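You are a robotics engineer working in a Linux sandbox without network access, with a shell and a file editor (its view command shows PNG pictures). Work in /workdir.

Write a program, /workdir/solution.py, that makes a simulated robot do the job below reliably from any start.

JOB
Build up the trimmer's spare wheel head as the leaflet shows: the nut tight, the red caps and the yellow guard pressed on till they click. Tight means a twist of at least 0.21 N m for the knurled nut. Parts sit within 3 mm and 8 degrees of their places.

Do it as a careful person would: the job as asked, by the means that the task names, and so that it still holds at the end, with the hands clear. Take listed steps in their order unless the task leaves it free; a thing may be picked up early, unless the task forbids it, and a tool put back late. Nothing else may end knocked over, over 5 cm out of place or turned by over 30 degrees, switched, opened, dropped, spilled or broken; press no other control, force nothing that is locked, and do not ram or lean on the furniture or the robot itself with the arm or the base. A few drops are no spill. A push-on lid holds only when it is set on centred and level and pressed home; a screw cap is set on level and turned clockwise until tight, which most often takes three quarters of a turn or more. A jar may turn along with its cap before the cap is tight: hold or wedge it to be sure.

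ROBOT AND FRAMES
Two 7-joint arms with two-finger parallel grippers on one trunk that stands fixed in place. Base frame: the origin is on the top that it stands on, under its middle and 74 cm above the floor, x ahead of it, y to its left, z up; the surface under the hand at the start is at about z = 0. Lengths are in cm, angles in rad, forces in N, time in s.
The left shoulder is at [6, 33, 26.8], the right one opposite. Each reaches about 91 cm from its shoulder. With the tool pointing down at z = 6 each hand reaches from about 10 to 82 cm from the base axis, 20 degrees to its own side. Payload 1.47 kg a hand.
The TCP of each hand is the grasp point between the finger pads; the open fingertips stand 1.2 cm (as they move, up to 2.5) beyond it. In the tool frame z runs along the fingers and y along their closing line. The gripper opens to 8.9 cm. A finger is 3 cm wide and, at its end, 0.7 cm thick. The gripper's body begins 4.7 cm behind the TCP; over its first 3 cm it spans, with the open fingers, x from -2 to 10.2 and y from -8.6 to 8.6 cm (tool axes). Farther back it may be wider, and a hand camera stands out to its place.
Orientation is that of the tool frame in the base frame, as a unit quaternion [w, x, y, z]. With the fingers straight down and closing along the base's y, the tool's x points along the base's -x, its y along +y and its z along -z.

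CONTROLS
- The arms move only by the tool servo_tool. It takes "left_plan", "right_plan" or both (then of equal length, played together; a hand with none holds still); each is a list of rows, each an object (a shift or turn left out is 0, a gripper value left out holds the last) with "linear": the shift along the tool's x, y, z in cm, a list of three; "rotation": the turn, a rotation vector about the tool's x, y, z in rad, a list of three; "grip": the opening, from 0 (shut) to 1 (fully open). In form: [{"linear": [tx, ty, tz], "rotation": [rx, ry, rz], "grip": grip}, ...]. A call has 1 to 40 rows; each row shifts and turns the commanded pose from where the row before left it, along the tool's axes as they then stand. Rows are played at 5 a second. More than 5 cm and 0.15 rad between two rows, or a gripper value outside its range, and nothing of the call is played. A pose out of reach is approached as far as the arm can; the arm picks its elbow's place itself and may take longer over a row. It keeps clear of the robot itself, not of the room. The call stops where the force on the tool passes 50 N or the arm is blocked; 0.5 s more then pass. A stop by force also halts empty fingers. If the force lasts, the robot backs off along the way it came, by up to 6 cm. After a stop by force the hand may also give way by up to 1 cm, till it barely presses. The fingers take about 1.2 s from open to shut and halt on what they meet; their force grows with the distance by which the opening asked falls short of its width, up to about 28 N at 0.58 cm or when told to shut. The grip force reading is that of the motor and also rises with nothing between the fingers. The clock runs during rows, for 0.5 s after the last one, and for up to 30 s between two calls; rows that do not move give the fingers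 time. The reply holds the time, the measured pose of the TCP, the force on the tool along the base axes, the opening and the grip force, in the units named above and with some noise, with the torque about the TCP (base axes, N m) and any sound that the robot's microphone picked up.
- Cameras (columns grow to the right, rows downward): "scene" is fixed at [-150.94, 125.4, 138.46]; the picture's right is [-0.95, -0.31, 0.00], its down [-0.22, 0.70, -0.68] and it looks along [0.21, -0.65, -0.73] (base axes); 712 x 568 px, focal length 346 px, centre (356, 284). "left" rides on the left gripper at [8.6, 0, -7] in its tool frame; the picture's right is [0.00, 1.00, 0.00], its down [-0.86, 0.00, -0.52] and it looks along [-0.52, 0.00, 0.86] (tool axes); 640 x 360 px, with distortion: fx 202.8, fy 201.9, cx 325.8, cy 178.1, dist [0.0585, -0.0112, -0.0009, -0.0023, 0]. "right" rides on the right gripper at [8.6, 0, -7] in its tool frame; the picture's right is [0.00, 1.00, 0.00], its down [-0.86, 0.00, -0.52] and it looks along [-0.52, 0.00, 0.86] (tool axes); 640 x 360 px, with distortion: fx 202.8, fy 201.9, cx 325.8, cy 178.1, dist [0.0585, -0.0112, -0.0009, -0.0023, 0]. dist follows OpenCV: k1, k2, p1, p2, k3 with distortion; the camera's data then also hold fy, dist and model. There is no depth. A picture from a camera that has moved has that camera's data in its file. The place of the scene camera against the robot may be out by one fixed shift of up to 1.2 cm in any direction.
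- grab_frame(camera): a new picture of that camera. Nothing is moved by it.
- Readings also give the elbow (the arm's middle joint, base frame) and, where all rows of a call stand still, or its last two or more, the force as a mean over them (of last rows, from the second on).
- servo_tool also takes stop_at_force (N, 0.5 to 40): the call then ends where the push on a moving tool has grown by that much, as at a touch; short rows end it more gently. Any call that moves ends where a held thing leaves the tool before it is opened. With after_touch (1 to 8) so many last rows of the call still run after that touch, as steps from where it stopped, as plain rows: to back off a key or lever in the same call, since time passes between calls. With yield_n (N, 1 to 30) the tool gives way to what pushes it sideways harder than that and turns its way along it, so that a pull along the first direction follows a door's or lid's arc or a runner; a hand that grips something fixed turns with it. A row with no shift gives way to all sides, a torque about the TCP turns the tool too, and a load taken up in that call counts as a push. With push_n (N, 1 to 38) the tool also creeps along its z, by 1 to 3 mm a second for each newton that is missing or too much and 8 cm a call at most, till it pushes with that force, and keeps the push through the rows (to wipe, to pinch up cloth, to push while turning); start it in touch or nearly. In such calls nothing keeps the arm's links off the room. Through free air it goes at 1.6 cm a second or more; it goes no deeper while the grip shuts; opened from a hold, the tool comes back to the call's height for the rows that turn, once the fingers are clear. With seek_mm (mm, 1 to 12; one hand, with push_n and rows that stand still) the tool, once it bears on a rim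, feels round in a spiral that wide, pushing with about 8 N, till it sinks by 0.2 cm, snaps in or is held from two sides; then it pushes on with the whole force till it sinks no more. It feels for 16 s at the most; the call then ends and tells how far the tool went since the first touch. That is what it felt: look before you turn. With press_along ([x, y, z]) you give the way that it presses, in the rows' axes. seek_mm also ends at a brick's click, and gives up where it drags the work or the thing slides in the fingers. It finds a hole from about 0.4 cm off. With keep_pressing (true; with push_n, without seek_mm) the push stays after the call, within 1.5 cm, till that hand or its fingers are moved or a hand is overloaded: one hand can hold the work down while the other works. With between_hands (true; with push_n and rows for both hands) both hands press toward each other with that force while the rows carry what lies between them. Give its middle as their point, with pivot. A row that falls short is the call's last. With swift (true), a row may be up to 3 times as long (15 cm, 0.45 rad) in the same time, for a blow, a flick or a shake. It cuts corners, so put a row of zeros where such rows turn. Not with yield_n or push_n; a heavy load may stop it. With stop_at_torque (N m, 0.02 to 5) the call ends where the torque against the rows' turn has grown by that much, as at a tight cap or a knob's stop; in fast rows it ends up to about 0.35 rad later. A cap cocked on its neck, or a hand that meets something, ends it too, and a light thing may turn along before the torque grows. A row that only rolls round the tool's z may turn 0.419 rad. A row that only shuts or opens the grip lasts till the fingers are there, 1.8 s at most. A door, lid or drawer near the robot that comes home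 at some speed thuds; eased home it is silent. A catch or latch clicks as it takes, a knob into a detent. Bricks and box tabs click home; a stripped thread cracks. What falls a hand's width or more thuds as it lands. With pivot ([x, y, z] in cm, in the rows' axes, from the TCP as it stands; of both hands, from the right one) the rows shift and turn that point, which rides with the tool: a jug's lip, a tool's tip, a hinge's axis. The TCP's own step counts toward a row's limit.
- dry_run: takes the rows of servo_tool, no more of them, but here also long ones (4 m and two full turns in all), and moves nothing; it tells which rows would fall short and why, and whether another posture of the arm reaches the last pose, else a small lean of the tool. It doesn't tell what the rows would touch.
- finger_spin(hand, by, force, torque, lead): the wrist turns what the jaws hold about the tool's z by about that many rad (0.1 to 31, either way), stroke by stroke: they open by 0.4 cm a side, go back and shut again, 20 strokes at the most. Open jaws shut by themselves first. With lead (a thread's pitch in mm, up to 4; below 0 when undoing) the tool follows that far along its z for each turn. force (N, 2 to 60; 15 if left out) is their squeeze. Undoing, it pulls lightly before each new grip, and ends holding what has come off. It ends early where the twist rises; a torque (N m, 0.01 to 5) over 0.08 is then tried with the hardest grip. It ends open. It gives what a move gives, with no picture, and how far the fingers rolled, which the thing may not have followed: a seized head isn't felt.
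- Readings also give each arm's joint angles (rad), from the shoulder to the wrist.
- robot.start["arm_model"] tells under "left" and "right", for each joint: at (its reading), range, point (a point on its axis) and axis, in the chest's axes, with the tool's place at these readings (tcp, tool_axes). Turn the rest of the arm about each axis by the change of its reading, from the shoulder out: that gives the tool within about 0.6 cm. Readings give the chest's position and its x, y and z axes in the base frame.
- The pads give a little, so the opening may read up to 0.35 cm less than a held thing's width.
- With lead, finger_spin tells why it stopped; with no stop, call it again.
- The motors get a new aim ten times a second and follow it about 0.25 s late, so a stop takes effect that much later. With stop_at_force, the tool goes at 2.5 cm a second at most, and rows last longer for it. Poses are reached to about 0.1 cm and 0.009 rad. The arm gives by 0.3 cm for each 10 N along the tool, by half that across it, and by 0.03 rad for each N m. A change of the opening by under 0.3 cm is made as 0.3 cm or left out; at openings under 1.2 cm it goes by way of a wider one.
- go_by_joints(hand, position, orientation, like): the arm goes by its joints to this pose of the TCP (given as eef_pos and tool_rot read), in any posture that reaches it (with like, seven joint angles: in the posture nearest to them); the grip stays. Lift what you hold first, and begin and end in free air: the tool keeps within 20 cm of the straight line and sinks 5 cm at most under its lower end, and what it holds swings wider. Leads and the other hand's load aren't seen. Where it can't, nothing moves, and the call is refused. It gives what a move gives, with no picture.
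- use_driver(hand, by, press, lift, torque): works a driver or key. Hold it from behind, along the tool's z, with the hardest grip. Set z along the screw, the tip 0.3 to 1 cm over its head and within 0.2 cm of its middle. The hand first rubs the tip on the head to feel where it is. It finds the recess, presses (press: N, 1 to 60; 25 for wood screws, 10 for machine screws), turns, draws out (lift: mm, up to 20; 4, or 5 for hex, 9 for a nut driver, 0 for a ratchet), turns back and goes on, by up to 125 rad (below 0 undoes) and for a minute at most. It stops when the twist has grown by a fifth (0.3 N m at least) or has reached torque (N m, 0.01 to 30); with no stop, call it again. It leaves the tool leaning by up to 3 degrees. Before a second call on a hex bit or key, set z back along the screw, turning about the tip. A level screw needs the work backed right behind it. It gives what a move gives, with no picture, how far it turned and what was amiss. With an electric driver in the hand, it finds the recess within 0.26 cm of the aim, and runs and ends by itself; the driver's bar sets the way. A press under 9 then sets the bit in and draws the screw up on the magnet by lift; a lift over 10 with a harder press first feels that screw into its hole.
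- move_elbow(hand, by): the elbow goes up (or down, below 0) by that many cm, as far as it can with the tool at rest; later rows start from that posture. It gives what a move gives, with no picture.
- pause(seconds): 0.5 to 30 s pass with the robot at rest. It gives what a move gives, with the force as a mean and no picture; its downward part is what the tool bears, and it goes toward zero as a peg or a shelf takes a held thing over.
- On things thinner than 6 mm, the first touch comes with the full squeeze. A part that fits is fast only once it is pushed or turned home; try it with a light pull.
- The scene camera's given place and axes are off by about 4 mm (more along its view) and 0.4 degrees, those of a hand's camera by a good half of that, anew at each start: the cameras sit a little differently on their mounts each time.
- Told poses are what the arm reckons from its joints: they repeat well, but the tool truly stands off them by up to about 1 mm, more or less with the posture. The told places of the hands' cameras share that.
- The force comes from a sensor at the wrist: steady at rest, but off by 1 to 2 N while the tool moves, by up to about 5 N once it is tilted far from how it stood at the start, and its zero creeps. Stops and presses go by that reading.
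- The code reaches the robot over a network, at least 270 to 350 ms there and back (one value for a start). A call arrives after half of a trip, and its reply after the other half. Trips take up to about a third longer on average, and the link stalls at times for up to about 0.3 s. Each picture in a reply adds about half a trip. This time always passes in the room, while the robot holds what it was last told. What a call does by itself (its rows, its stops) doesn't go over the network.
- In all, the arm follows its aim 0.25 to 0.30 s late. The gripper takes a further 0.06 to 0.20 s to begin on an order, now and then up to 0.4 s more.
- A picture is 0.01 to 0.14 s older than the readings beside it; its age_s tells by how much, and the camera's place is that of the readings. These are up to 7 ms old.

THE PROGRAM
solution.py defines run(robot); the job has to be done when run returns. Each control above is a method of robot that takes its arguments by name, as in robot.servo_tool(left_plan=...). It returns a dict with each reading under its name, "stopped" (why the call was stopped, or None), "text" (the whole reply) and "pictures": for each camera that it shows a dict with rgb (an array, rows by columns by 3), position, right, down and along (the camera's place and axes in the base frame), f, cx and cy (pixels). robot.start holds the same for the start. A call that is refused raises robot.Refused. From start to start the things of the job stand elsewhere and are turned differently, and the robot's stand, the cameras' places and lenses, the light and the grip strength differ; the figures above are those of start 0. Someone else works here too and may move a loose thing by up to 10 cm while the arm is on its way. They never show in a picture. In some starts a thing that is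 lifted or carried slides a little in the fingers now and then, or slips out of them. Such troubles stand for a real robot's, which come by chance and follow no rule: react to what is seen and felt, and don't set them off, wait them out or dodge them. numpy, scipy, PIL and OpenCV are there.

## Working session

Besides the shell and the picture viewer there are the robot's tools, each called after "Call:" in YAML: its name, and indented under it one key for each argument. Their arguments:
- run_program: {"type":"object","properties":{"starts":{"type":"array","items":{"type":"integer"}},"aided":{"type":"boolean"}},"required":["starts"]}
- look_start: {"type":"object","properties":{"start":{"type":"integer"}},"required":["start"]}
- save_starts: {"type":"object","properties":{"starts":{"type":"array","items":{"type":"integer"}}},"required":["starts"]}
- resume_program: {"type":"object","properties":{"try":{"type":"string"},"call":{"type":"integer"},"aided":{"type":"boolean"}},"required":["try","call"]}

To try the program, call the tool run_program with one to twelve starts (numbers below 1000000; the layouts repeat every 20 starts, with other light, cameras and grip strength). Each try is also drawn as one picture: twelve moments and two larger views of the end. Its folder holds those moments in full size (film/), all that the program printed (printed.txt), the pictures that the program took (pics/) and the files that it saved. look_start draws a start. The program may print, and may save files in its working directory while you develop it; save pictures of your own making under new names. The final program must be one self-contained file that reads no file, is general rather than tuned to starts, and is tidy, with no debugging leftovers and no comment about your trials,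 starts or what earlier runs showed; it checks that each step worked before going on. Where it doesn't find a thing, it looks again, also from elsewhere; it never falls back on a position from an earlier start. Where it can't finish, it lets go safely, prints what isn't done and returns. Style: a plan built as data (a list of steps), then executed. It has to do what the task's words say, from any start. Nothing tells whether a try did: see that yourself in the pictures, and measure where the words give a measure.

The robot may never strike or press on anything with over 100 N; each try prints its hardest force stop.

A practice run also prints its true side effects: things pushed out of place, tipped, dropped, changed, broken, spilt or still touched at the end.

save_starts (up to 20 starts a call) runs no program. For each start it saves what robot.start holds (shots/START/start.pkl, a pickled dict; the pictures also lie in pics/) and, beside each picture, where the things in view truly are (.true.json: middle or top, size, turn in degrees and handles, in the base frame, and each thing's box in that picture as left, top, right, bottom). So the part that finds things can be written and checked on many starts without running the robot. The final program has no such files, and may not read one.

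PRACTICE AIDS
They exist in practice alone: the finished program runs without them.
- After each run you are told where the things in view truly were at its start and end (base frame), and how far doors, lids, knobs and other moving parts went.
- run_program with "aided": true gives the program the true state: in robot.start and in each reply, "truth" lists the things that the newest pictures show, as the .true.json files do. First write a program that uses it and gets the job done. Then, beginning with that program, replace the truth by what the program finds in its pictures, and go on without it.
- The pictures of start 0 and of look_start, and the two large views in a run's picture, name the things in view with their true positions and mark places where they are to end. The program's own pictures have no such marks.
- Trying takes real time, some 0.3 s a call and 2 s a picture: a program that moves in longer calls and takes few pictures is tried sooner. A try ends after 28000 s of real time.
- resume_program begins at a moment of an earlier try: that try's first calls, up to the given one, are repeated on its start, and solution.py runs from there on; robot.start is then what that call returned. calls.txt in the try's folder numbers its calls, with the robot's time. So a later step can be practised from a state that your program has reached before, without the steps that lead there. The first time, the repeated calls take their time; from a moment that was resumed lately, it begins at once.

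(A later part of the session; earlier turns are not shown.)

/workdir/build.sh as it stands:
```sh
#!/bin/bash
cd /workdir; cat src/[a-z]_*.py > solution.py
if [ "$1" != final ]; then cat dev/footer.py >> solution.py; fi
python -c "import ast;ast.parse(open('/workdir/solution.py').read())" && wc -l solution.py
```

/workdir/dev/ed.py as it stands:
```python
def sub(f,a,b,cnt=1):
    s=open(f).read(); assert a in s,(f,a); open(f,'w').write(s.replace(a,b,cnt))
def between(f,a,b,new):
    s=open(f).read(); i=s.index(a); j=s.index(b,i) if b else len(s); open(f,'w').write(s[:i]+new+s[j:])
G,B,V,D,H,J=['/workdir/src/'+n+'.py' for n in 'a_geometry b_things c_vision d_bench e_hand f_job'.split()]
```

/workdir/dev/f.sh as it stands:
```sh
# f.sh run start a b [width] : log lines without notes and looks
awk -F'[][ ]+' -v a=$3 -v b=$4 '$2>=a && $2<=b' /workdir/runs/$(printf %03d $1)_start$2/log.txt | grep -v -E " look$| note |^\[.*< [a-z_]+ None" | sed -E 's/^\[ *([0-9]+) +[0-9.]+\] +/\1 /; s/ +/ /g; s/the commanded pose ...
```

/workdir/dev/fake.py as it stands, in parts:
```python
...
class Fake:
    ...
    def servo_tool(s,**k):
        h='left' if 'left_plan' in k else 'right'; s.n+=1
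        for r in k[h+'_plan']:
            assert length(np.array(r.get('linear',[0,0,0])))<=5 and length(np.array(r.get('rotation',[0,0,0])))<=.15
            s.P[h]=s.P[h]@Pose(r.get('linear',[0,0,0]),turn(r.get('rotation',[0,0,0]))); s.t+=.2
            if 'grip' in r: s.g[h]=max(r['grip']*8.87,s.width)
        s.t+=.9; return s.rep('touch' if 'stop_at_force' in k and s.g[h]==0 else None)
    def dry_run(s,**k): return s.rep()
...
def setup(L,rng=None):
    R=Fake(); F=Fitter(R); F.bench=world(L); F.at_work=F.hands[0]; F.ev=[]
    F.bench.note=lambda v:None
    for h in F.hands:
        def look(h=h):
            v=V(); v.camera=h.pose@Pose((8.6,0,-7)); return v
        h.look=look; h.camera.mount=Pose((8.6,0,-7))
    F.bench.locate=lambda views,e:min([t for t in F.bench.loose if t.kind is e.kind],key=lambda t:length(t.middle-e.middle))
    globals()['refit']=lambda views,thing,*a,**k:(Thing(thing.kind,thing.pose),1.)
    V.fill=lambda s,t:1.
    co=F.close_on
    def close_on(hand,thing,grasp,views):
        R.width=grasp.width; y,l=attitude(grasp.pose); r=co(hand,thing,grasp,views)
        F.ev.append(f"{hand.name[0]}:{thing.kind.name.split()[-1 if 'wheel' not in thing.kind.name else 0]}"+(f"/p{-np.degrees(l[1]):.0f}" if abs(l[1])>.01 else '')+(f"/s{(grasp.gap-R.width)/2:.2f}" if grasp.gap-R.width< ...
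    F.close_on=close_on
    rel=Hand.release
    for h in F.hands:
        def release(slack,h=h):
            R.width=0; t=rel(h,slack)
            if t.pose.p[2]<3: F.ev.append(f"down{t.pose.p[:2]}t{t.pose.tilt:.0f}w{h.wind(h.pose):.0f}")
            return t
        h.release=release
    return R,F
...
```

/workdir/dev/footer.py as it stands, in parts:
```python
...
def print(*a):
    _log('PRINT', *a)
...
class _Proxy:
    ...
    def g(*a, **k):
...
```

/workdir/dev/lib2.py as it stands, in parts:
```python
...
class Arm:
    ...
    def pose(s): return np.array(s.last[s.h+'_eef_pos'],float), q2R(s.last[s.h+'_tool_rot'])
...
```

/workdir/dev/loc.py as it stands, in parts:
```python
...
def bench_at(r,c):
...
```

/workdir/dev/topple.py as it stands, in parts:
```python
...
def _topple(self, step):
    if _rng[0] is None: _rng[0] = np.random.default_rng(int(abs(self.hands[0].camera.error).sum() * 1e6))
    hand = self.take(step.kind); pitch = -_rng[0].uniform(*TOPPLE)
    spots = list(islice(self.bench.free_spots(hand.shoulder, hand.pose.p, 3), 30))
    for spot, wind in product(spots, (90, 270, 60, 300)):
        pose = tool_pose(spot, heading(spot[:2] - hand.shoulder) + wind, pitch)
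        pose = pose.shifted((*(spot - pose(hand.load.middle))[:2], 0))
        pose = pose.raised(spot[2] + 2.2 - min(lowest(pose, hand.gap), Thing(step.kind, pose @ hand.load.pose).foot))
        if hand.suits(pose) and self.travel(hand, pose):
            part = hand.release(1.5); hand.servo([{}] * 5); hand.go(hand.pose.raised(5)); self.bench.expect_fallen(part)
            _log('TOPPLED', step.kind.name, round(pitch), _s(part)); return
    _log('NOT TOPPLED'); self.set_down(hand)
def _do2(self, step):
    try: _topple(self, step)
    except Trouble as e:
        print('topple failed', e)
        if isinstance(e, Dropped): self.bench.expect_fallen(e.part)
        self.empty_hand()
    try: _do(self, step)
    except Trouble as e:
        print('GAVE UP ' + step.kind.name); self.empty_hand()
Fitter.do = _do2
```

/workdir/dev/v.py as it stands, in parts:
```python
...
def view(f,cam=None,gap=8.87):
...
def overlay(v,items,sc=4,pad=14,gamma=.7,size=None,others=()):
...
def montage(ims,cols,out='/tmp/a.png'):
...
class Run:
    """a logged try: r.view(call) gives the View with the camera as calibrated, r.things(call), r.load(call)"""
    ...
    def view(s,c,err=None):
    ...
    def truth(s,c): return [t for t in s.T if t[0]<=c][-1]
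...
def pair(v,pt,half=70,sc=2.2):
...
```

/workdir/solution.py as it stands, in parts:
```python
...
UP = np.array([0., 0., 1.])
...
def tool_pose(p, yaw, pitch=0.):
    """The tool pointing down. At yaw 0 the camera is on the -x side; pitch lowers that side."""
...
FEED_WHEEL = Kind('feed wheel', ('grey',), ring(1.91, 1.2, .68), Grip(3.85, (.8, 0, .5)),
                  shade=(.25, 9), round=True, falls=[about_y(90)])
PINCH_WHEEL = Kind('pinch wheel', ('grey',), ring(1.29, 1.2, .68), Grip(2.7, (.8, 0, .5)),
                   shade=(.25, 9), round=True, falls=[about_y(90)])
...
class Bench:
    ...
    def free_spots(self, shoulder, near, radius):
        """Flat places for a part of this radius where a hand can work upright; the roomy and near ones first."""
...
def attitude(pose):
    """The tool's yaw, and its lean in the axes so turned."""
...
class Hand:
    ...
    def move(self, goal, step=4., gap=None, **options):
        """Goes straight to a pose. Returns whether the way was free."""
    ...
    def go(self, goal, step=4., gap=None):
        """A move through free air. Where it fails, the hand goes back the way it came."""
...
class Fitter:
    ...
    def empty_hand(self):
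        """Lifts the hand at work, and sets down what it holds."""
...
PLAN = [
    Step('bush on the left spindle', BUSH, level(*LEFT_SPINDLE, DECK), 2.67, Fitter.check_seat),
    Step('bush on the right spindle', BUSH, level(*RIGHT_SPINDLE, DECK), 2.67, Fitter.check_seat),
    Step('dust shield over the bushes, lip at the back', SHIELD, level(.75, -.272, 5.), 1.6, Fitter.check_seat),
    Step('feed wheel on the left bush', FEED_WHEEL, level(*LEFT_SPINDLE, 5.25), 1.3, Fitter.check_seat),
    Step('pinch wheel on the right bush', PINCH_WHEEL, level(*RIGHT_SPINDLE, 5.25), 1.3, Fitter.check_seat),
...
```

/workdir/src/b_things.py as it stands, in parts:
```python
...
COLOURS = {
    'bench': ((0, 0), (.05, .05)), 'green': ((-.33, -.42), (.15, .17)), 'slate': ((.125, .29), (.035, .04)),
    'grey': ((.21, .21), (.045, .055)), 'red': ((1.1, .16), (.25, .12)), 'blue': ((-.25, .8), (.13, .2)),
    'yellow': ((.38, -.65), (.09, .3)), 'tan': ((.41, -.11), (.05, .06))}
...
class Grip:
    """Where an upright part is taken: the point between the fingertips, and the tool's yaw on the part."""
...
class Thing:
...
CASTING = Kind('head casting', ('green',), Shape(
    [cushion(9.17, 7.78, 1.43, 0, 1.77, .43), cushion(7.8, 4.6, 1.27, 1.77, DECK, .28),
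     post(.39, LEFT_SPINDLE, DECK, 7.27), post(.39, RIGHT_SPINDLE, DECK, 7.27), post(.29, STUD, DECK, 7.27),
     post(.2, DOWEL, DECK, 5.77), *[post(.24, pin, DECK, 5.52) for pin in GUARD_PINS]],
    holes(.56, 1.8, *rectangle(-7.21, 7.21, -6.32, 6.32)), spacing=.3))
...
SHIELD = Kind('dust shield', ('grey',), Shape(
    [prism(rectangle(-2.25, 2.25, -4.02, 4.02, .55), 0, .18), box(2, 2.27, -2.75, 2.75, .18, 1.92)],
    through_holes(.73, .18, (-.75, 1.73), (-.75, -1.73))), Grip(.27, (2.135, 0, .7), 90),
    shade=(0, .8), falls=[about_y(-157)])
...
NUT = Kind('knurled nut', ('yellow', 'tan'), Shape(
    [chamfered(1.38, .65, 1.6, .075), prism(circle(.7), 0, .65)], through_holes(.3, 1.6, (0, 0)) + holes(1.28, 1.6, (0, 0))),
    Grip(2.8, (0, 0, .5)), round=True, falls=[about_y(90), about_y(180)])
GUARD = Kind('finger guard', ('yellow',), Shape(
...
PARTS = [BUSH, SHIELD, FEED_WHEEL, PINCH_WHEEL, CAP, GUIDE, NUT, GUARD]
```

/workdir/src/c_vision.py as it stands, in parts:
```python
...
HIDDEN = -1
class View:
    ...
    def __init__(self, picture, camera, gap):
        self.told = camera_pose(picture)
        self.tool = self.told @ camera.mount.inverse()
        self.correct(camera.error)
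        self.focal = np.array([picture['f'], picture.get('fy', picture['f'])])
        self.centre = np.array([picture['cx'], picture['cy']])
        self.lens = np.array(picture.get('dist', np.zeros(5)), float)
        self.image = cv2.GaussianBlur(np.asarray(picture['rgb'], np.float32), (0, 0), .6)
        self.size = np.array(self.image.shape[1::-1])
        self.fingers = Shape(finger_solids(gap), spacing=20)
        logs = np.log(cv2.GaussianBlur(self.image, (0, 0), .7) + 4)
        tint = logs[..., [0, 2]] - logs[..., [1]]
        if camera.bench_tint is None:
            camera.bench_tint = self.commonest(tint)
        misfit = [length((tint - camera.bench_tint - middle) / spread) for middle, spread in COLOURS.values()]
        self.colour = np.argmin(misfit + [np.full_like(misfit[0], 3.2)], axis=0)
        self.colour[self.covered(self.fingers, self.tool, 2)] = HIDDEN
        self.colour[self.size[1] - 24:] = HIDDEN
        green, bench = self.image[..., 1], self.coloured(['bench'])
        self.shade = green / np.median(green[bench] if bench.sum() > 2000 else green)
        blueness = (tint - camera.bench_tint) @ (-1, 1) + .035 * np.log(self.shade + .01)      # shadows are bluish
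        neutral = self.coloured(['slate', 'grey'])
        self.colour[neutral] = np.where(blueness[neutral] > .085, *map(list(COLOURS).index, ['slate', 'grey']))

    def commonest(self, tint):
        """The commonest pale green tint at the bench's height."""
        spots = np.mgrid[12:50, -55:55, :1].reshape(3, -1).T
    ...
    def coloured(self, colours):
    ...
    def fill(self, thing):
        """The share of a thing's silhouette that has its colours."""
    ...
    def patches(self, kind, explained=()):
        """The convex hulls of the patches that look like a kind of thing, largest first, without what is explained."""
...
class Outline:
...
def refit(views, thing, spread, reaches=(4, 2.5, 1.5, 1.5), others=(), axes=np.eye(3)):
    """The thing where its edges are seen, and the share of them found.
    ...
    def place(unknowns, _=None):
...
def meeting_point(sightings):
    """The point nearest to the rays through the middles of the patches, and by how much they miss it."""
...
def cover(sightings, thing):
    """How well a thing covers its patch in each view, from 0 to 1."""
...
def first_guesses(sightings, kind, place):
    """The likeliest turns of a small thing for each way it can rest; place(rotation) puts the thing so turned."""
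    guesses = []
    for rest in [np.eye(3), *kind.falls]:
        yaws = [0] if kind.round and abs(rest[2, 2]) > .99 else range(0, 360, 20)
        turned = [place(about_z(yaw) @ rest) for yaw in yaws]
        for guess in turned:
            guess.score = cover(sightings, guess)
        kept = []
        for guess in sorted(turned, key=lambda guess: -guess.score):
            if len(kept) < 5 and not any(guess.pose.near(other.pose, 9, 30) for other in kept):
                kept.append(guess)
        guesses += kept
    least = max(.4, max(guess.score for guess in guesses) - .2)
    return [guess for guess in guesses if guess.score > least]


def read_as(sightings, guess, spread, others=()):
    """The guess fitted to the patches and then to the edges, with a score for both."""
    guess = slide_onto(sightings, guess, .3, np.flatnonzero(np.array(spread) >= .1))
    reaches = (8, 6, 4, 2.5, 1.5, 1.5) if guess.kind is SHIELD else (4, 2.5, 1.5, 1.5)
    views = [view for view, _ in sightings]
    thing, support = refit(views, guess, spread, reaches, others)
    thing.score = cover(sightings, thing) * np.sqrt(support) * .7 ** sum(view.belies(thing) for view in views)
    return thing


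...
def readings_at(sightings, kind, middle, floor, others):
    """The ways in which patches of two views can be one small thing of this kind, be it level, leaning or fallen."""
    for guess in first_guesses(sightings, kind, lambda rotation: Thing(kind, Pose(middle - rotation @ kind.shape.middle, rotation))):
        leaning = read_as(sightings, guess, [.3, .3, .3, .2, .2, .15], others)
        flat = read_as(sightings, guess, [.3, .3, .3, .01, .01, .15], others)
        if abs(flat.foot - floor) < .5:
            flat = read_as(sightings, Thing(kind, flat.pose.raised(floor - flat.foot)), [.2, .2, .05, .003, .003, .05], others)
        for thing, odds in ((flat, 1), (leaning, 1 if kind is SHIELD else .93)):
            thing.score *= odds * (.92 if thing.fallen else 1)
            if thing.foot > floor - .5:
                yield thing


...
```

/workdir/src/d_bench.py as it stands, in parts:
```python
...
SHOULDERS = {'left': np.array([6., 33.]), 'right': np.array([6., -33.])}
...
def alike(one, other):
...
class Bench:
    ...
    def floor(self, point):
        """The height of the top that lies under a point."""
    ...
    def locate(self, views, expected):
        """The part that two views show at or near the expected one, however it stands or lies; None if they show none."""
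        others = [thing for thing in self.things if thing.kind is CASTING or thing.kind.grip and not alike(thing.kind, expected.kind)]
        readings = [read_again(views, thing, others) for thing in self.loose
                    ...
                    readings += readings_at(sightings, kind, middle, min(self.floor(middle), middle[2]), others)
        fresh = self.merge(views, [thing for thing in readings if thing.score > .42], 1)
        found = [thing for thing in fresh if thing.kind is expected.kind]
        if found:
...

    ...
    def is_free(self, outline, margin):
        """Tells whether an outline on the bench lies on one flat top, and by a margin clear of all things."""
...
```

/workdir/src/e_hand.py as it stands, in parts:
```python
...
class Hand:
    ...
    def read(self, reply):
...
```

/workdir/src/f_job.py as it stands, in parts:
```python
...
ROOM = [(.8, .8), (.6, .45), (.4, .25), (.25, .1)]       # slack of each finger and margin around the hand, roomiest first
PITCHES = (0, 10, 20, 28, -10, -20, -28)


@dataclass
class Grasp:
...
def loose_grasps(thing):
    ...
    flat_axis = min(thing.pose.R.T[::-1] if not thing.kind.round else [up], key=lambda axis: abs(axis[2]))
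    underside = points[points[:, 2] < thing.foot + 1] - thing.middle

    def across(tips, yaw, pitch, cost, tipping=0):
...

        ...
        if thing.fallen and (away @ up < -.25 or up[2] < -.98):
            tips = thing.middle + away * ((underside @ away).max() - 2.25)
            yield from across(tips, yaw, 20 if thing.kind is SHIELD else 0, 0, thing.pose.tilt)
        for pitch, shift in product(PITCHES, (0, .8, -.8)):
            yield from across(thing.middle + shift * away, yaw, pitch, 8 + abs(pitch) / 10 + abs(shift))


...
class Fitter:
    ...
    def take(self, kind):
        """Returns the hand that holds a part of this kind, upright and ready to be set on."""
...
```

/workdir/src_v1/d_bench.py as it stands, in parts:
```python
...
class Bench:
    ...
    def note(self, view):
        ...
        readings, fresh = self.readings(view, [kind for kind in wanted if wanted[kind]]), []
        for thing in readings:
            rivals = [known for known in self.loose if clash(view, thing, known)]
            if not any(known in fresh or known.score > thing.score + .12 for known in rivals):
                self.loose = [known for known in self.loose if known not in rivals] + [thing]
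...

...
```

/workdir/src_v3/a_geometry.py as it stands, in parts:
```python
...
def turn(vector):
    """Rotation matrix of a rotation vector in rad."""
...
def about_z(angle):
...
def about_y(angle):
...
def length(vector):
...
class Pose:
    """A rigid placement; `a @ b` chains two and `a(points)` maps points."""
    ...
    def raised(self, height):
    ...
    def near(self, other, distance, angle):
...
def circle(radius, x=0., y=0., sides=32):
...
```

```bash
cd /workdir; python - <<'E'
exec(open('dev/ed.py').read())
sub('dev/fake.py',"return s.rep('touch' if 'stop_at_force' in k and s.g[h]==0 else None)","return s.rep('touch' if 'stop_at_force' in k and (s.g[h]==0 or getattr(s,'down',0)) else None)")
sub('dev/fake.py',"    rel=Hand.release\n","""    sd=F.set_down
    def set_down(h):
        R.down=1; r=sd(h); R.down=0; return r
    F.set_down=set_down
    rel=Hand.release
""")
E
cat > dev/fallen.py <<'E'
# offline: tip-up sequences of fallen parts with quasi-static toppling
exec(open('/workdir/dev/fake.py').read().split("if __name__")[0])
def com(kind):
    cs=[];vs=[]
    for s in kind.shape.solids:
        h=ConvexHull(s); c=s.mean(0)
        for t in s[h.simplices]: v=abs(np.linalg.det(t-c))/6; vs.append(v); cs.append((t.sum(0)+c)/4)
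    return np.average(cs,0,vs)
def topple(t,floor):
    c=com(t.kind); C=t.kind.shape.corners; R=t.pose.R.copy(); hgt=lambda R:(R@c)[2]-(C@R.T)[:,2].min()
    for it in range(400):
        tr=[turn(np.radians(1)*np.array([np.cos(a),np.sin(a),0]))@R for a in np.arange(24)*np.pi/12]
        b=min(tr,key=hgt)
        if hgt(b)>hgt(R)-1e-4: break
        R=b
    if R[2,2]>.99: R=about_z(Pose(R=R).yaw)
    n=Thing(t.kind,Pose(t.pose(c)-R@c,R)); n.pose=n.pose.raised(floor-n.foot); return n
rng=np.random.default_rng(int(sys.argv[1]))
for kind in PARTS[int(sys.argv[1])%2::2]:
  for f in kind.falls:
    for rep in range(int(sys.argv[2])):
        L=int(rng.integers(20)); R,F=setup(L); B=F.bench
        B.loose=[t for t in B.loose if t.kind is not kind]
        while 1:
            p=np.array([rng.uniform(10,48),rng.uniform(-50,55),0])
            if B.is_free(circle(kind.shape.radius,*p[:2],12),.3) and all(length(p[:2]-s)>12 for s in SHOULDERS.values()): break
        t=topple(Thing(kind,Pose(p,about_z(rng.uniform(0,360))@f)),B.floor(p)); B.loose.append(t); t0=t.pose.tilt; seq=[]
        lg=F.let_go
        def let_go(h,floor):
            held=h.held; r=lg(h,floor); n=topple(held,floor); r.pose=n.pose; seq.append(f'{held.pose.tilt:.0f}>{n.pose.tilt:.0f}'); return r
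        F.let_go=let_go; c0=time.time()
        try: F.take(kind); res='ok'
        except Trouble as e: res='TROUBLE '+str(e)
        print(kind.name,L,p[:2].round(),f't{t0:.0f}',*seq,res,f'{time.time()-c0:.0f}s',flush=True)
E
(python dev/fallen.py 0 4 > /tmp/f0.txt 2>&1 &  python dev/fallen.py 1 4 > /tmp/f1.txt 2>&1; wait); cat /tmp/f0.txt /tmp/f1.txt
```

```text
flanged bush 17 [ 20. -46.] t101 101>101 33>0 ok 1s
flanged bush 12 [41. 46.] t101 33>0 ok 1s
flanged bush 19 [ 41. -50.] t101 33>0 ok 1s
flanged bush 14 [17. 41.] t101 101>101 33>0 ok 1s
flanged bush 1 [ 26. -47.] t180 112>101 33>0 ok 1s
flanged bush 5 [48. 53.] t180 112>101 33>0 ok 1s
flanged bush 19 [36. -9.] t180 112>101 33>0 ok 1s
flanged bush 13 [44. 48.] t180 112>101 33>0 ok 1s
feed wheel 13 [22. 12.] t90 90>90 22>0 ok 2s
feed wheel 11 [19. 15.] t90 22>0 ok 1s
feed wheel 7 [ 43. -44.] t90 22>0 ok 1s
feed wheel 16 [12. -8.] t90 22>0 ok 1s
spindle cap 18 [ 36. -29.] t90 20>0 ok 1s
spindle cap 1 [ 24. -39.] t90 90>90 20>0 ok 1s
spindle cap 15 [27. 50.] t90 20>0 ok 1s
spindle cap 18 [26. 15.] t90 20>0 ok 1s
spindle cap 12 [ 45. -38.] t180 112>90 20>0 ok 1s
spindle cap 18 [45. 52.] t180 112>90 20>0 ok 1s
spindle cap 2 [47. 51.] t180 112>90 20>0 ok 1s
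spindle cap 17 [47. 43.] t180 112>90 90>90 20>0 ok 2s
knurled nut 4 [19. 34.] t90 90>90 22>0 ok 3s
knurled nut 9 [20.  7.] t90 22>0 ok 1s
knurled nut 2 [ 33. -47.] t90 22>0 ok 0s
knurled nut 18 [29. 48.] t90 22>0 ok 1s
knurled nut 9 [ 13. -14.] t180 180>180 112>180 112>180 112>180 112>180 112>180 TROUBLE the knurled nut could not be taken upright 3s
knurled nut 16 [ 15. -20.] t180 180>180 112>180 112>180 112>180 112>180 112>180 TROUBLE the knurled nut could not be taken upright 3s
knurled nut 17 [21. -7.] t180 112>180 112>180 112>180 112>180 112>180 112>180 TROUBLE the knurled nut could not be taken upright 4s
knurled nut 11 [34. 51.] t180 112>180 112>180 112>180 112>180 112>180 112>180 TROUBLE the knurled nut could not be taken upright 3s
dust shield 9 [47. 51.] t158 70>0 ok 1s
dust shield 10 [16. 52.] t158 70>0 ok 1s
dust shield 5 [33. 46.] t158 158>158 70>0 ok 1s
dust shield 2 [ 39. -34.] t158 70>0 ok 0s
pinch wheel 1 [43. 42.] t90 20>0 ok 1s
pinch wheel 13 [ 20. -49.] t90 20>0 ok 1s
pinch wheel 5 [ 42. -20.] t90 20>0 ok 1s
pinch wheel 14 [ 47. -34.] t90 90>90 20>0 ok 1s
edge guide 6 [11. 21.] t90 90>90 22>0 ok 2s
edge guide 17 [ 42. -43.] t90 22>0 ok 1s
edge guide 9 [ 24. -17.] t90 22>0 ok 1s
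edge guide 3 [17. 55.] t90 22>0 ok 0s
finger guard 2 [ 24. -38.] t90 90>90 22>0 ok 1s
finger guard 5 [33. 46.] t90 22>0 ok 1s
finger guard 7 [13.  1.] t90 22>22 ok 1s
finger guard 10 [16. 51.] t90 90>90 22>0 ok 1s
finger guard 14 [48. 30.] t57 0>0 ok 1s
finger guard 5 [11.  2.] t57 57>57 0>0 ok 2s
finger guard 15 [18. 45.] t57 57>57 0>0 ok 1s
finger guard 5 [22. 55.] t57 0>0 ok 1s
finger guard 4 [ 39. -47.] t180 112>57 0>0 ok 1s
finger guard 16 [43. 27.] t180 112>56 0>0 ok 1s
finger guard 5 [13. 51.] t180 180>180 110>90 20>0 ok 1s
finger guard 5 [ 32. -33.] t180 112>90 22>0 ok 2s
finger guard 16 [ 15. -45.] t90 90>90 20>0 ok 1s
finger guard 3 [27. 51.] t90 20>0 ok 1s
finger guard 4 [36. 39.] t90 20>0 ok 1s
finger guard 15 [11. -5.] t90 90>90 20>0 ok 2s
finger guard 3 [ 25. -48.] t90 20>0 ok 1s
finger guard 3 [ 22. -48.] t90 20>0 ok 0s
finger guard 15 [14. 51.] t90 90>90 20>0 ok 1s
finger guard 1 [13. 47.] t90 90>90 20>0 ok 1s
```

```bash
cd /workdir; python - <<'E'
exec(open('dev/ed.py').read())
sub(B,"Grip(2.8, (0, 0, .5)), round=True, falls=[about_y(90), about_y(180)])","Grip(2.8, (0, 0, .5)), round=True, falls=[about_y(44), about_y(90), about_y(180)])")
sub(J,'''            tips = thing.middle + away * ((underside @ away).max() - 2.25)
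            yield from across(tips, yaw, 20 if thing.kind is SHIELD else 0, 0, thing.pose.tilt)
''','''            tips = thing.middle + away * max((underside @ away).max() - 2.25, -1.4)
            yield from across(tips, yaw, RUN_UP.get(thing.kind, 0) * (up[2] < -.8), 0, thing.pose.tilt)
''')
sub(J,"PITCHES = (0, 10, 20, 28, -10, -20, -28)\n","PITCHES = (0, 10, 20, 28, -10, -20, -28)\nRUN_UP = {SHIELD: 20, NUT: 10}      # flat parts that lie upside down are taken at this pitch, to be tipped the farther\n")
sub(J,"thing.foot + 1] - thing.middle","thing.foot + .8] - thing.middle")
E
sed -i 's/^for kind in PARTS.*/for kind in [k for k in PARTS[int(sys.argv[1])%2::2] if len(sys.argv)<4 or sys.argv[3] in k.name]:/' dev/fallen.py; python dev/fallen.py 0 4 nut;  python dev/fallen.py 0 2 bush; (python dev/fake.py 0 2 > /tmp/f0.txt 2>&1 &  python dev/fake.py 1 2 > /tmp/f1.txt 2>&1; wait); cat /tmp/f0.txt /tmp/f1.txt | cut -c1-200
```

```text
knurled nut 17 [ 20. -46.] t44 44>44 4>0 ok 1s
knurled nut 12 [41. 46.] t44 4>0 ok 1s
knurled nut 19 [ 41. -50.] t44 4>0 ok 1s
knurled nut 14 [17. 41.] t44 44>44 44>44 44>44 TROUBLE there is no place to set the knurled nut down 14s
knurled nut 1 [ 26. -47.] t90 22>0 ok 1s
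knurled nut 5 [48. 53.] t90 22>0 ok 1s
knurled nut 19 [36. -9.] t90 22>0 ok 1s
knurled nut 13 [44. 48.] t90 22>0 ok 1s
knurled nut 13 [22. 12.] t180 100>90 22>0 ok 2s
knurled nut 11 [19. 15.] t180 100>90 90>90 22>0 ok 2s
knurled nut 7 [ 40. -25.] t180 100>90 22>0 ok 1s
knurled nut 16 [ 12. -15.] t180 100>90 22>0 ok 1s
flanged bush 17 [ 20. -46.] t101 101>101 33>0 ok 1s
flanged bush 12 [41. 46.] t101 33>0 ok 1s
flanged bush 19 [ 41. -50.] t180 112>101 33>0 ok 1s
flanged bush 14 [17. 41.] t180 180>180 112>101 33>0 ok 1s
0 sim365 n170 cpu5 r:bush l:bush/p20 l:shield/s0.60 r:feed r:pinch l:cap r:cap l:guide r:nut l:guard
2 sim365 n170 cpu4 l:bush/s0.40 r:bush l:shield/p-2 r:feed/p10 r:pinch r:cap l:cap l:guide/p-28 r:nut l:guard
4 sim349 n162 cpu4 l:bush r:bush l:shield r:feed r:pinch r:cap l:cap l:guide/p20 r:nut l:guard
6 sim454 n209 cpu5 r:bush l:bush/p20/w1.9 down[23.3 52.7]t101w268 l:bush/s0.60/w1.6 down[27.6 54.4]t33w87 l:bush l:shield r:feed r:pinch l:cap r:cap l:guide/p10 r:nut/p10 down[ 30. -24.]t0w224 r:nut l
8 sim346 n164 cpu4 l:bush r:bush l:shield r:feed r:pinch r:cap l:cap l:guide/p20 r:nut l:guard
10 sim386 n183 cpu4 r:bush l:bush/p10 l:shield r:feed/p20 r:pinch r:cap/p20 l:cap/p20 l:guide/p10 r:nut/p10 down[ 32. -30.]t0w224 r:nut l:guard
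12 sim348 n166 cpu4 r:bush l:bush l:shield r:feed r:pinch/s0.60 r:cap l:cap l:guide/p10 r:nut l:guard
14 sim403 n187 cpu4 r:bush l:bush/p20 l:guard down[34. 40.]t0w180 l:shield/p-2 r:feed r:pinch r:cap l:cap l:guide r:nut l:guard
16 sim385 n187 cpu5 l:bush/w1.6 down[42.1 26.5]t33w88 l:bush r:bush l:shield r:feed r:pinch r:cap l:cap/p10 l:guide/p20 r:nut l:guard
18 sim390 n185 cpu5 l:bush/w1.6 down[41.9 40.5]t33w88 l:bush r:bush/p10 l:shield r:feed/p20 r:pinch r:cap/p10 l:cap/p20 l:guide/p10 r:nut l:guard
1 sim379 n179 cpu5 l:bush/p10 r:bush l:shield r:feed r:pinch r:cap l:cap l:guide r:nut/p10 down[ 32. -32.]t0w224 r:nut l:guard
3 sim367 n176 cpu4 l:bush r:bush/p20 l:shield r:feed/p20 r:pinch r:cap/p10 l:cap/p10/s0.60 l:guide/p20 r:nut l:guard
5 sim379 n181 cpu4 r:bush l:bush l:shield r:feed r:pinch r:cap/p10 l:cap l:guide r:nut/p10 down[ 32. -32.]t0w224 r:nut l:guard
7 sim347 n166 cpu4 l:bush/p20 r:bush l:shield r:feed r:pinch r:cap l:cap l:guide r:nut l:guard
9 sim352 n165 cpu4 r:bush l:bush/p20 l:shield r:feed r:pinch r:cap l:cap l:guide r:nut l:guard
11 sim404 n190 cpu5 l:bush r:bush l:shield r:feed/p20 r:pinch r:cap/p10/s0.60 r:cap/p10 l:guide/p20/s0.60 r:nut/p10 down[ 30. -24.]t0w180 r:nut l:guard
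13 sim361 n168 cpu4 l:bush r:bush l:shield r:feed/p20 r:pinch l:cap/p20 r:cap/p20 l:guide/p10 r:nut l:guard
15 sim393 n183 cpu4 l:bush r:bush/p10 l:guard down[32. 42.]t0w180 l:shield/p-1 r:feed r:pinch r:cap l:cap l:guide r:nut l:guard
17 sim354 n164 cpu4 r:bush l:bush/p10 l:shield r:feed r:pinch l:cap r:cap l:guide/p10 r:nut l:guard
19 sim349 n164 cpu4 l:bush r:bush/p10 l:shield r:feed r:pinch r:cap l:cap l:guide/p10 r:nut l:guard
```

```bash
cd /workdir; time python dev/locs.py 15 18 2>&1 | grep -v FALSE | cut -c1-190
```

```text
(15, 74, [212, 215], 'dust shield', 'BAD') [ 0.02  0.11 -0.  ] [0.31 5.54 0.53 1.73]
(15, 75, [176, 179], 'dust shield', 'BAD') [ 0.1  -0.51 -1.94] [  0.56 144.09   0.5    0.47]
(18, 84, [896, 902], 'dust shield', 'BAD') [ 0.    0.2  -0.01] [0.55 5.1  0.5  1.04]
(18, 89, [806, 809], 'pinch wheel', 'MISSED') 0 [0.   0.   0.   0.04]
(18, 89, [874, 877], 'pinch wheel', 'BAD') [0.02 0.04 0.03] [   0.   -179.67    0.74    0.2 ]
(18, 89, [155, 158], 'spindle cap', 'MISSED') 0 [0.   0.   0.   0.02]
(18, 92, [285, 288], 'feed wheel', 'BAD') [-0.11  0.   -0.02] [   0.   -179.57    0.68    0.82]
(18, 92, [113, 124], 'spindle cap', 'MISSED') 0 [0.   0.   0.   0.02]
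(18, 92, [124, 127], 'knurled nut', 'MISSED') 0 [0.   0.   0.   0.03]
dust shield 33 d max [0.18 0.21 0.17] yaw 0.8 tilt 2.6 score [0.45 0.63] t 0.9
edge guide 15 d max [0.11 0.16 0.05] yaw 0.7 tilt 0.9 score [0.73 0.83] t 0.4
feed wheel 18 d max [0.14 0.14 0.13] yaw 0 tilt 1.4 score [0.7  0.73] t 0.5
finger guard 16 d max [0.13 0.12 0.14] yaw 0.6 tilt 1.3 score [0.64 0.76] t 2.8
flanged bush 50 d max [0.14 0.17 0.09] yaw 0 tilt 1.2 score [0.56 0.72] t 1.7
knurled nut 17 d max [0.15 0.16 0.2 ] yaw 0 tilt 3.1 score [0.69 0.73] t 1.0
pinch wheel 20 d max [0.13 0.13 0.12] yaw 0 tilt 0.9 score [0.45 0.69] t 0.3
spindle cap 29 d max [0.15 0.14 0.2 ] yaw 0 tilt 1.0 score [0.68 0.74] t 0.5
real	2m8.356s
user	4m2.112s
sys	0m2.090s
```

```bash
cd /workdir; cat > /tmp/c3.py <<'E'
exec(open('/workdir/dev/loc.py').read().split("if __name__")[0])
ims=[]
for run,st,cs in ((15,75,[176,179]),(18,89,None)):
    r=Run(run,st); cs=cs or [c for c in r.calls if c<271][-2:]
    B=bench_at(r,cs[0]); vs=[r.view(c) for c in cs]
    tr=[t for t in r.truth(cs[1])[6] if t[0]=='dust shield'][0]; print(tr, [(t.pose.p,t.pose.tilt) for t in B.loose if t.kind is SHIELD])
    exp=Thing(SHIELD,Pose(np.array(tr[1])-[0,0,1]))
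    mg=B.merge
    def merge(views,rs,b):
        print([(t.kind.name[:4],round(t.pose.tilt),round(t.pose.yaw),round(t.score,2)) for t in sorted(rs,key=lambda t:-t.score)[:8]]); return mg(views,rs,b)
    B.merge=merge
    f=B.locate(vs,exp)
    for v in vs: ims+=[overlay(v,[(SHIELD.shape,f.pose)],size=230), pair(v,tr[1],half=75,sc=1.5)[1]]
montage(ims,4)
E
python /tmp/c3.py
```

```text
('dust shield', [37.8, 24.1, 2.4], 13.0, 13) [(array([37.739, 24.339,  0.861]), np.float64(12.503762189773592))]
[('dust', 157, 104, np.float64(0.5))]
('dust shield', [43.2, 32.8, 1.0], -21.0, 156) [(array([43.335, 32.578,  0.947]), np.float64(6.343079190548366))]
[('dust', 156, 69, np.float64(0.64)), ('dust', 156, 69, np.float64(0.64)), ('dust', 156, 69, np.float64(0.64)), ('dust', 156, 69, np.float64(0.64)), ('dust', 3, -112, np.float64(0.52)), ('dust', 1, -111, np.float64(0.51)), ('dust', 17, -111, np.float64(0.43))]
```

View /tmp/a.png

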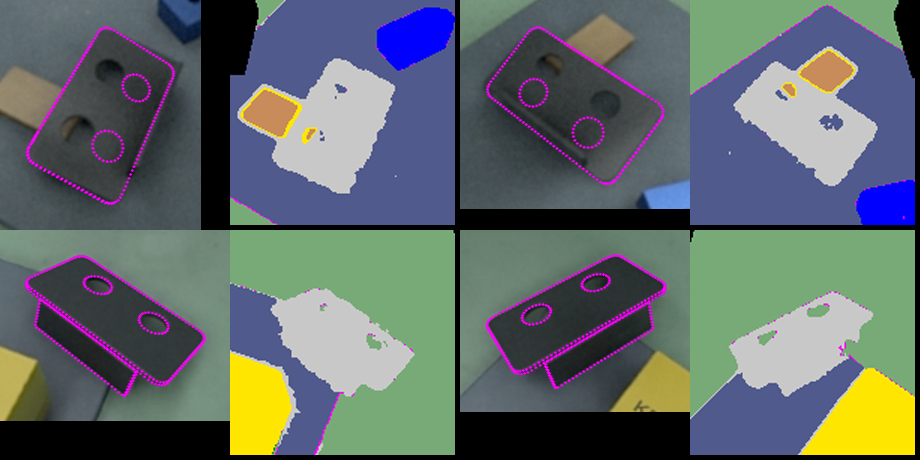

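```bash
cd /workdir; python - <<'E'
exec(open('dev/ed.py').read())
sub(V,'''*map(list(COLOURS).index, ['slate', 'grey']))
''','''*map(list(COLOURS).index, ['slate', 'grey']))
        warm = cv2.erode(self.coloured(['yellow', 'tan']).astype(np.uint8), np.ones((3, 3)))
        self.colour[self.coloured(['grey']) & (cv2.dilate(warm, np.ones((11, 11))) > 0)] = HIDDEN       # blurred borders
''')
E
python /tmp/c3.py;  time python dev/locs.py 15 18 14 11 2>&1 | grep -v FALSE | cut -c1-190
```

```text
('dust shield', [37.8, 24.1, 2.4], 13.0, 13) [(array([37.739, 24.339,  0.861]), np.float64(12.503762189773592))]
[('dust', 179, 118, np.float64(0.53)), ('dust', 157, 103, np.float64(0.5))]
('dust shield', [43.2, 32.8, 1.0], -21.0, 156) [(array([43.335, 32.578,  0.947]), np.float64(6.343079190548366))]
[('dust', 156, 69, np.float64(0.64)), ('dust', 156, 69, np.float64(0.64)), ('dust', 156, 69, np.float64(0.64)), ('dust', 156, 69, np.float64(0.64)), ('dust', 3, -112, np.float64(0.52)), ('dust', 1, -111, np.float64(0.51)), ('dust', 17, -111, np.float64(0.43))]
multiprocessing.pool.RemoteTraceback: 
"""
Traceback (most recent call last):
  File "/workdir/dev/locs.py", line 6, in one
    run,st=int(d.split('/')[-1][:3]),int(d.split('start')[-1]); r=Run(run,st); out=[]
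                                                                  ~~~^^^^^^^^
  File "<string>", line 35, in __init__
FileNotFoundError: [Errno 2] No such file or directory: '/workdir/runs/011_start21/dev.pkl'
"""

The above exception was the direct cause of the following exception:

Traceback (most recent call last):
  File "/workdir/dev/locs.py", line 25, in <module>
    res=sum(Pool(2).map(one,ds,1),[])
            ~~~~~~~~~~~^^^^^^^^^^
FileNotFoundError: [Errno 2] No such file or directory: '/workdir/runs/011_start21/dev.pkl'
real	3m2.798s
user	5m55.576s
sys	0m2.569s
```

```bash
cd /workdir; dev/f.sh 15 75 170 200 150 | grep -E "inspect|PRINT|close_on"; cat > /tmp/c4.py <<'E'
exec(open('/workdir/dev/loc.py').read().split("if __name__")[0])
r=Run(15,75); cs=[176,179]; B=bench_at(r,cs[0]); vs=[r.view(c) for c in cs]
kn=[t for t in B.loose if t.kind is SHIELD][0]; others=[t for t in B.things if t.kind is CASTING or t.kind.grip and not alike(t.kind,SHIELD)]
t,s=refit(vs,kn,[.3,.3,.2,.15,.15,.1],(6,4,2.5,1.5,1.5),others); print('again',t.pose.p,t.pose.tilt,s,[v.fill(t) for v in vs])
print([ (b.pose.p) for b in B.boards], B.floor(kn.middle))
ims=[]
for ps in product(*[B.patches(v,SHIELD) for v in vs]):
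    sg=list(zip(vs,ps)); m,miss=meeting_point(sg)
    if length(m-kn.middle)<5:
        print(m,miss,cover(sg,t))
        for g in first_guesses(sg,SHIELD,lambda R:Thing(SHIELD,Pose(m-R@SHIELD.shape.middle,R))):
            a=read_as(sg,g,[.3,.3,.3,.2,.2,.15],others); print(round(g.pose.tilt),round(g.pose.yaw),round(g.score,2),'->',a.pose.p,round(a.pose.tilt),round(a.pose.yaw),round(a.foot,2),round(a.score,2),round(cover(sg,a),2))
for v in vs: ims+=[overlay(v,[(SHIELD.shape,t.pose)],size=330)]
montage(ims,2)
E
python /tmp/c4.py
```

```text
172 > inspect [left <dust shield [37.644 25.097 0.8 ] y102.5 t10.5 s0.54>]
179 < inspect [<dust shield [37.808 23.98 1.441] y103.3 t11.7 s0.60> [v176 v179]] cpu2.6 
181 > close_on [left <dust shield [37.808 23.98 1.441] y103.3 t11.7 s0.60> G(T([37.14 26.63 4.12] y-166.7 l[11.7 0.8]) gap1.9 sd0True c1.1) [v176 v179
184 refit close_on <dust shield [37.864 23.961 1.466] y103.5 t11.7 s0.60> d [ 0.056 -0.019 0.025] [0. 0. 0.2] sup0.45 fill [0.92]
184 refit close_on <dust shield [37.827 23.964 1.445] y103.5 t11.8 s0.60> d [ 0.019 -0.015 0.004] [-0.2 0.1 0.2] sup0.41 fill [0.94, 0.87, 0.92]
199 PRINT done: dust shield over the bushes, lip at the back
199 > inspect [right <feed wheel [ 33.466 -37.171 0.9 ] y1.0 t0.0 s0.75>]
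again [37.503 24.301  0.984] 21.564383041240763 0.21395625688517117 [np.float64(0.88075), np.float64(0.8294697575273114)]
[array([ 30.979, -31.281,  -0.   ]), array([33.301, 24.856,  0.   ])] 0.900000000000001
[37.852 23.573  0.309] 0.13006739424541613 0.8833437341266752
0 -80 0.78 -> [37.721 24.206  0.708] 25 -78 -0.3 0.4 0.87
157 100 0.9 -> [37.835 23.854  1.584] 175 127 -0.21 0.53 0.92
157 -80 0.84 -> [37.887 23.888  1.78 ] 179 118 -0.17 0.57 0.92
```

View /tmp/a.png

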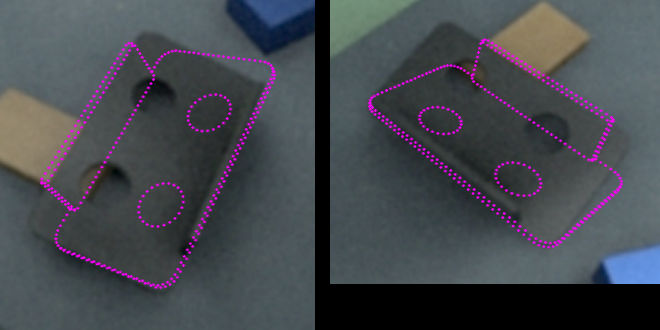

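```bash
cd /workdir; python - <<'E'
exec(open('dev/ed.py').read())
between(V,"    guesses = []\n    for rest in","def read_as(",'''    guesses, least = [], .4
    for rest in [np.eye(3), *kind.falls]:
        yaws = [0] if kind.round and abs(rest[2, 2]) > .99 else range(0, 360, 20)
        turned = [place(about_z(yaw) @ rest) for yaw in yaws]
        for guess in turned:
            guess.score = cover(sightings, guess)
        least, kept = max(least, *(guess.score - .2 for guess in turned)), []
        for guess in sorted(turned, key=lambda guess: -guess.score):
            if len(kept) < 5 and guess.score > least and not any(guess.pose.near(other.pose, 9, 30) for other in kept):
                kept.append(guess)
        guesses += kept
    return guesses


''')
sub(V,"(leaning, 1 if kind is SHIELD else .93)","(leaning, 1 if kind is SHIELD and not leaning.fallen else .93)")
sub(D,"        fresh = self.merge(views, [thing for thing in readings if thing.score > .42], 1)","""        for thing in readings:
            thing.score *= .8 if thing.foot < self.floor(min(thing.corners, key=lambda corner: corner[2])) - .5 else 1
        fresh = self.merge(views, [thing for thing in readings if thing.score > .42], 1)""")
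E
python /tmp/c3.py;  time python dev/locs.py 15 18 14 2>&1 | grep -v FALSE | cut -c1-190
```

```text
('dust shield', [37.8, 24.1, 2.4], 13.0, 13) [(array([37.739, 24.339,  0.861]), np.float64(12.503762189773592))]
[('dust', 12, 103, np.float64(0.61)), ('dust', 12, 103, np.float64(0.61)), ('dust', 1, 104, np.float64(0.53)), ('dust', 0, 104, np.float64(0.53))]
('dust shield', [43.2, 32.8, 1.0], -21.0, 156) [(array([43.335, 32.578,  0.947]), np.float64(6.343079190548366))]
[('dust', 156, 69, np.float64(0.64)), ('dust', 156, 69, np.float64(0.64)), ('dust', 156, 69, np.float64(0.6)), ('dust', 156, 69, np.float64(0.6)), ('dust', 3, -112, np.float64(0.52)), ('dust', 3, -112, np.float64(0.52)), ('dust', 1, -111, np.float64(0.51)), ('dust', 0, -111, np.float64(0.51))]
(15, 74, [212, 215], 'dust shield', 'BAD') [ 0.02  0.11 -0.01] [0.38 5.38 0.57 1.65]
(18, 89, [874, 877], 'pinch wheel', 'BAD') [0.02 0.04 0.03] [   0.   -179.67    0.74    0.21]
(18, 89, [155, 158], 'spindle cap', 'MISSED') 0 [0.   0.   0.   0.02]
(18, 92, [285, 288], 'feed wheel', 'BAD') [-0.11  0.   -0.02] [   0.   -179.57    0.68    0.91]
(18, 92, [113, 124], 'spindle cap', 'MISSED') 0 [0.   0.   0.   0.02]
(18, 92, [124, 127], 'knurled nut', 'MISSED') 0 [0.   0.   0.   0.03]
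dust shield 59 d max [0.18 0.21 0.18] yaw 0.8 tilt 2.7 score [0.46 0.65] t 1.3
edge guide 22 d max [0.14 0.16 0.05] yaw 0.7 tilt 0.9 score [0.73 0.83] t 0.4
feed wheel 24 d max [0.16 0.14 0.13] yaw 0 tilt 1.4 score [0.64 0.73] t 0.6
finger guard 21 d max [0.13 0.12 0.14] yaw 0.6 tilt 1.3 score [0.7  0.76] t 2.9
flanged bush 74 d max [0.15 0.19 0.11] yaw 0 tilt 1.3 score [0.56 0.73] t 1.7
knurled nut 22 d max [0.15 0.16 0.2 ] yaw 0 tilt 3.1 score [0.68 0.75] t 1.0
pinch wheel 26 d max [0.15 0.13 0.12] yaw 0 tilt 1.0 score [0.45 0.7 ] t 0.3
spindle cap 41 d max [0.15 0.14 0.2 ] yaw 0 tilt 1.0 score [0.68 0.74] t 0.5
real	3m11.204s
user	6m13.645s
sys	0m2.566s
```

```bash
cd /workdir; python - <<'E'
exec(open('dev/ed.py').read())
T='dev/topple.py'
sub(T,"list(islice(self.bench.free_spots(hand.shoulder, hand.pose.p, 3), 30))","list(islice((s for s in self.bench.free_spots(hand.shoulder, hand.pose.p, 3) if s[0] > 27), 30))")
sub(T,"hand.go(hand.pose.raised(5));","hand.move(hand.pose.raised(8)); hand.move(tool_pose(hand.pose.p, attitude(hand.pose)[0]));")
sub(T,"print('GAVE UP ' + step.kind.name); self.empty_hand()","print('GAVE UP ' + step.kind.name); raise")
sub(T,"def _do2(self, step):\n    try: _topple(self, step)","def _do2(self, step):\n    try: step.kind in (FEED_WHEEL, PINCH_WHEEL) or step is PLAN[0] or _topple(self, step)")
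E
./build.sh; cat dev/topple.py >> solution.py; echo "TOPPLE = (70, 110)" >> solution.py
```

```text
1710 solution.py
```

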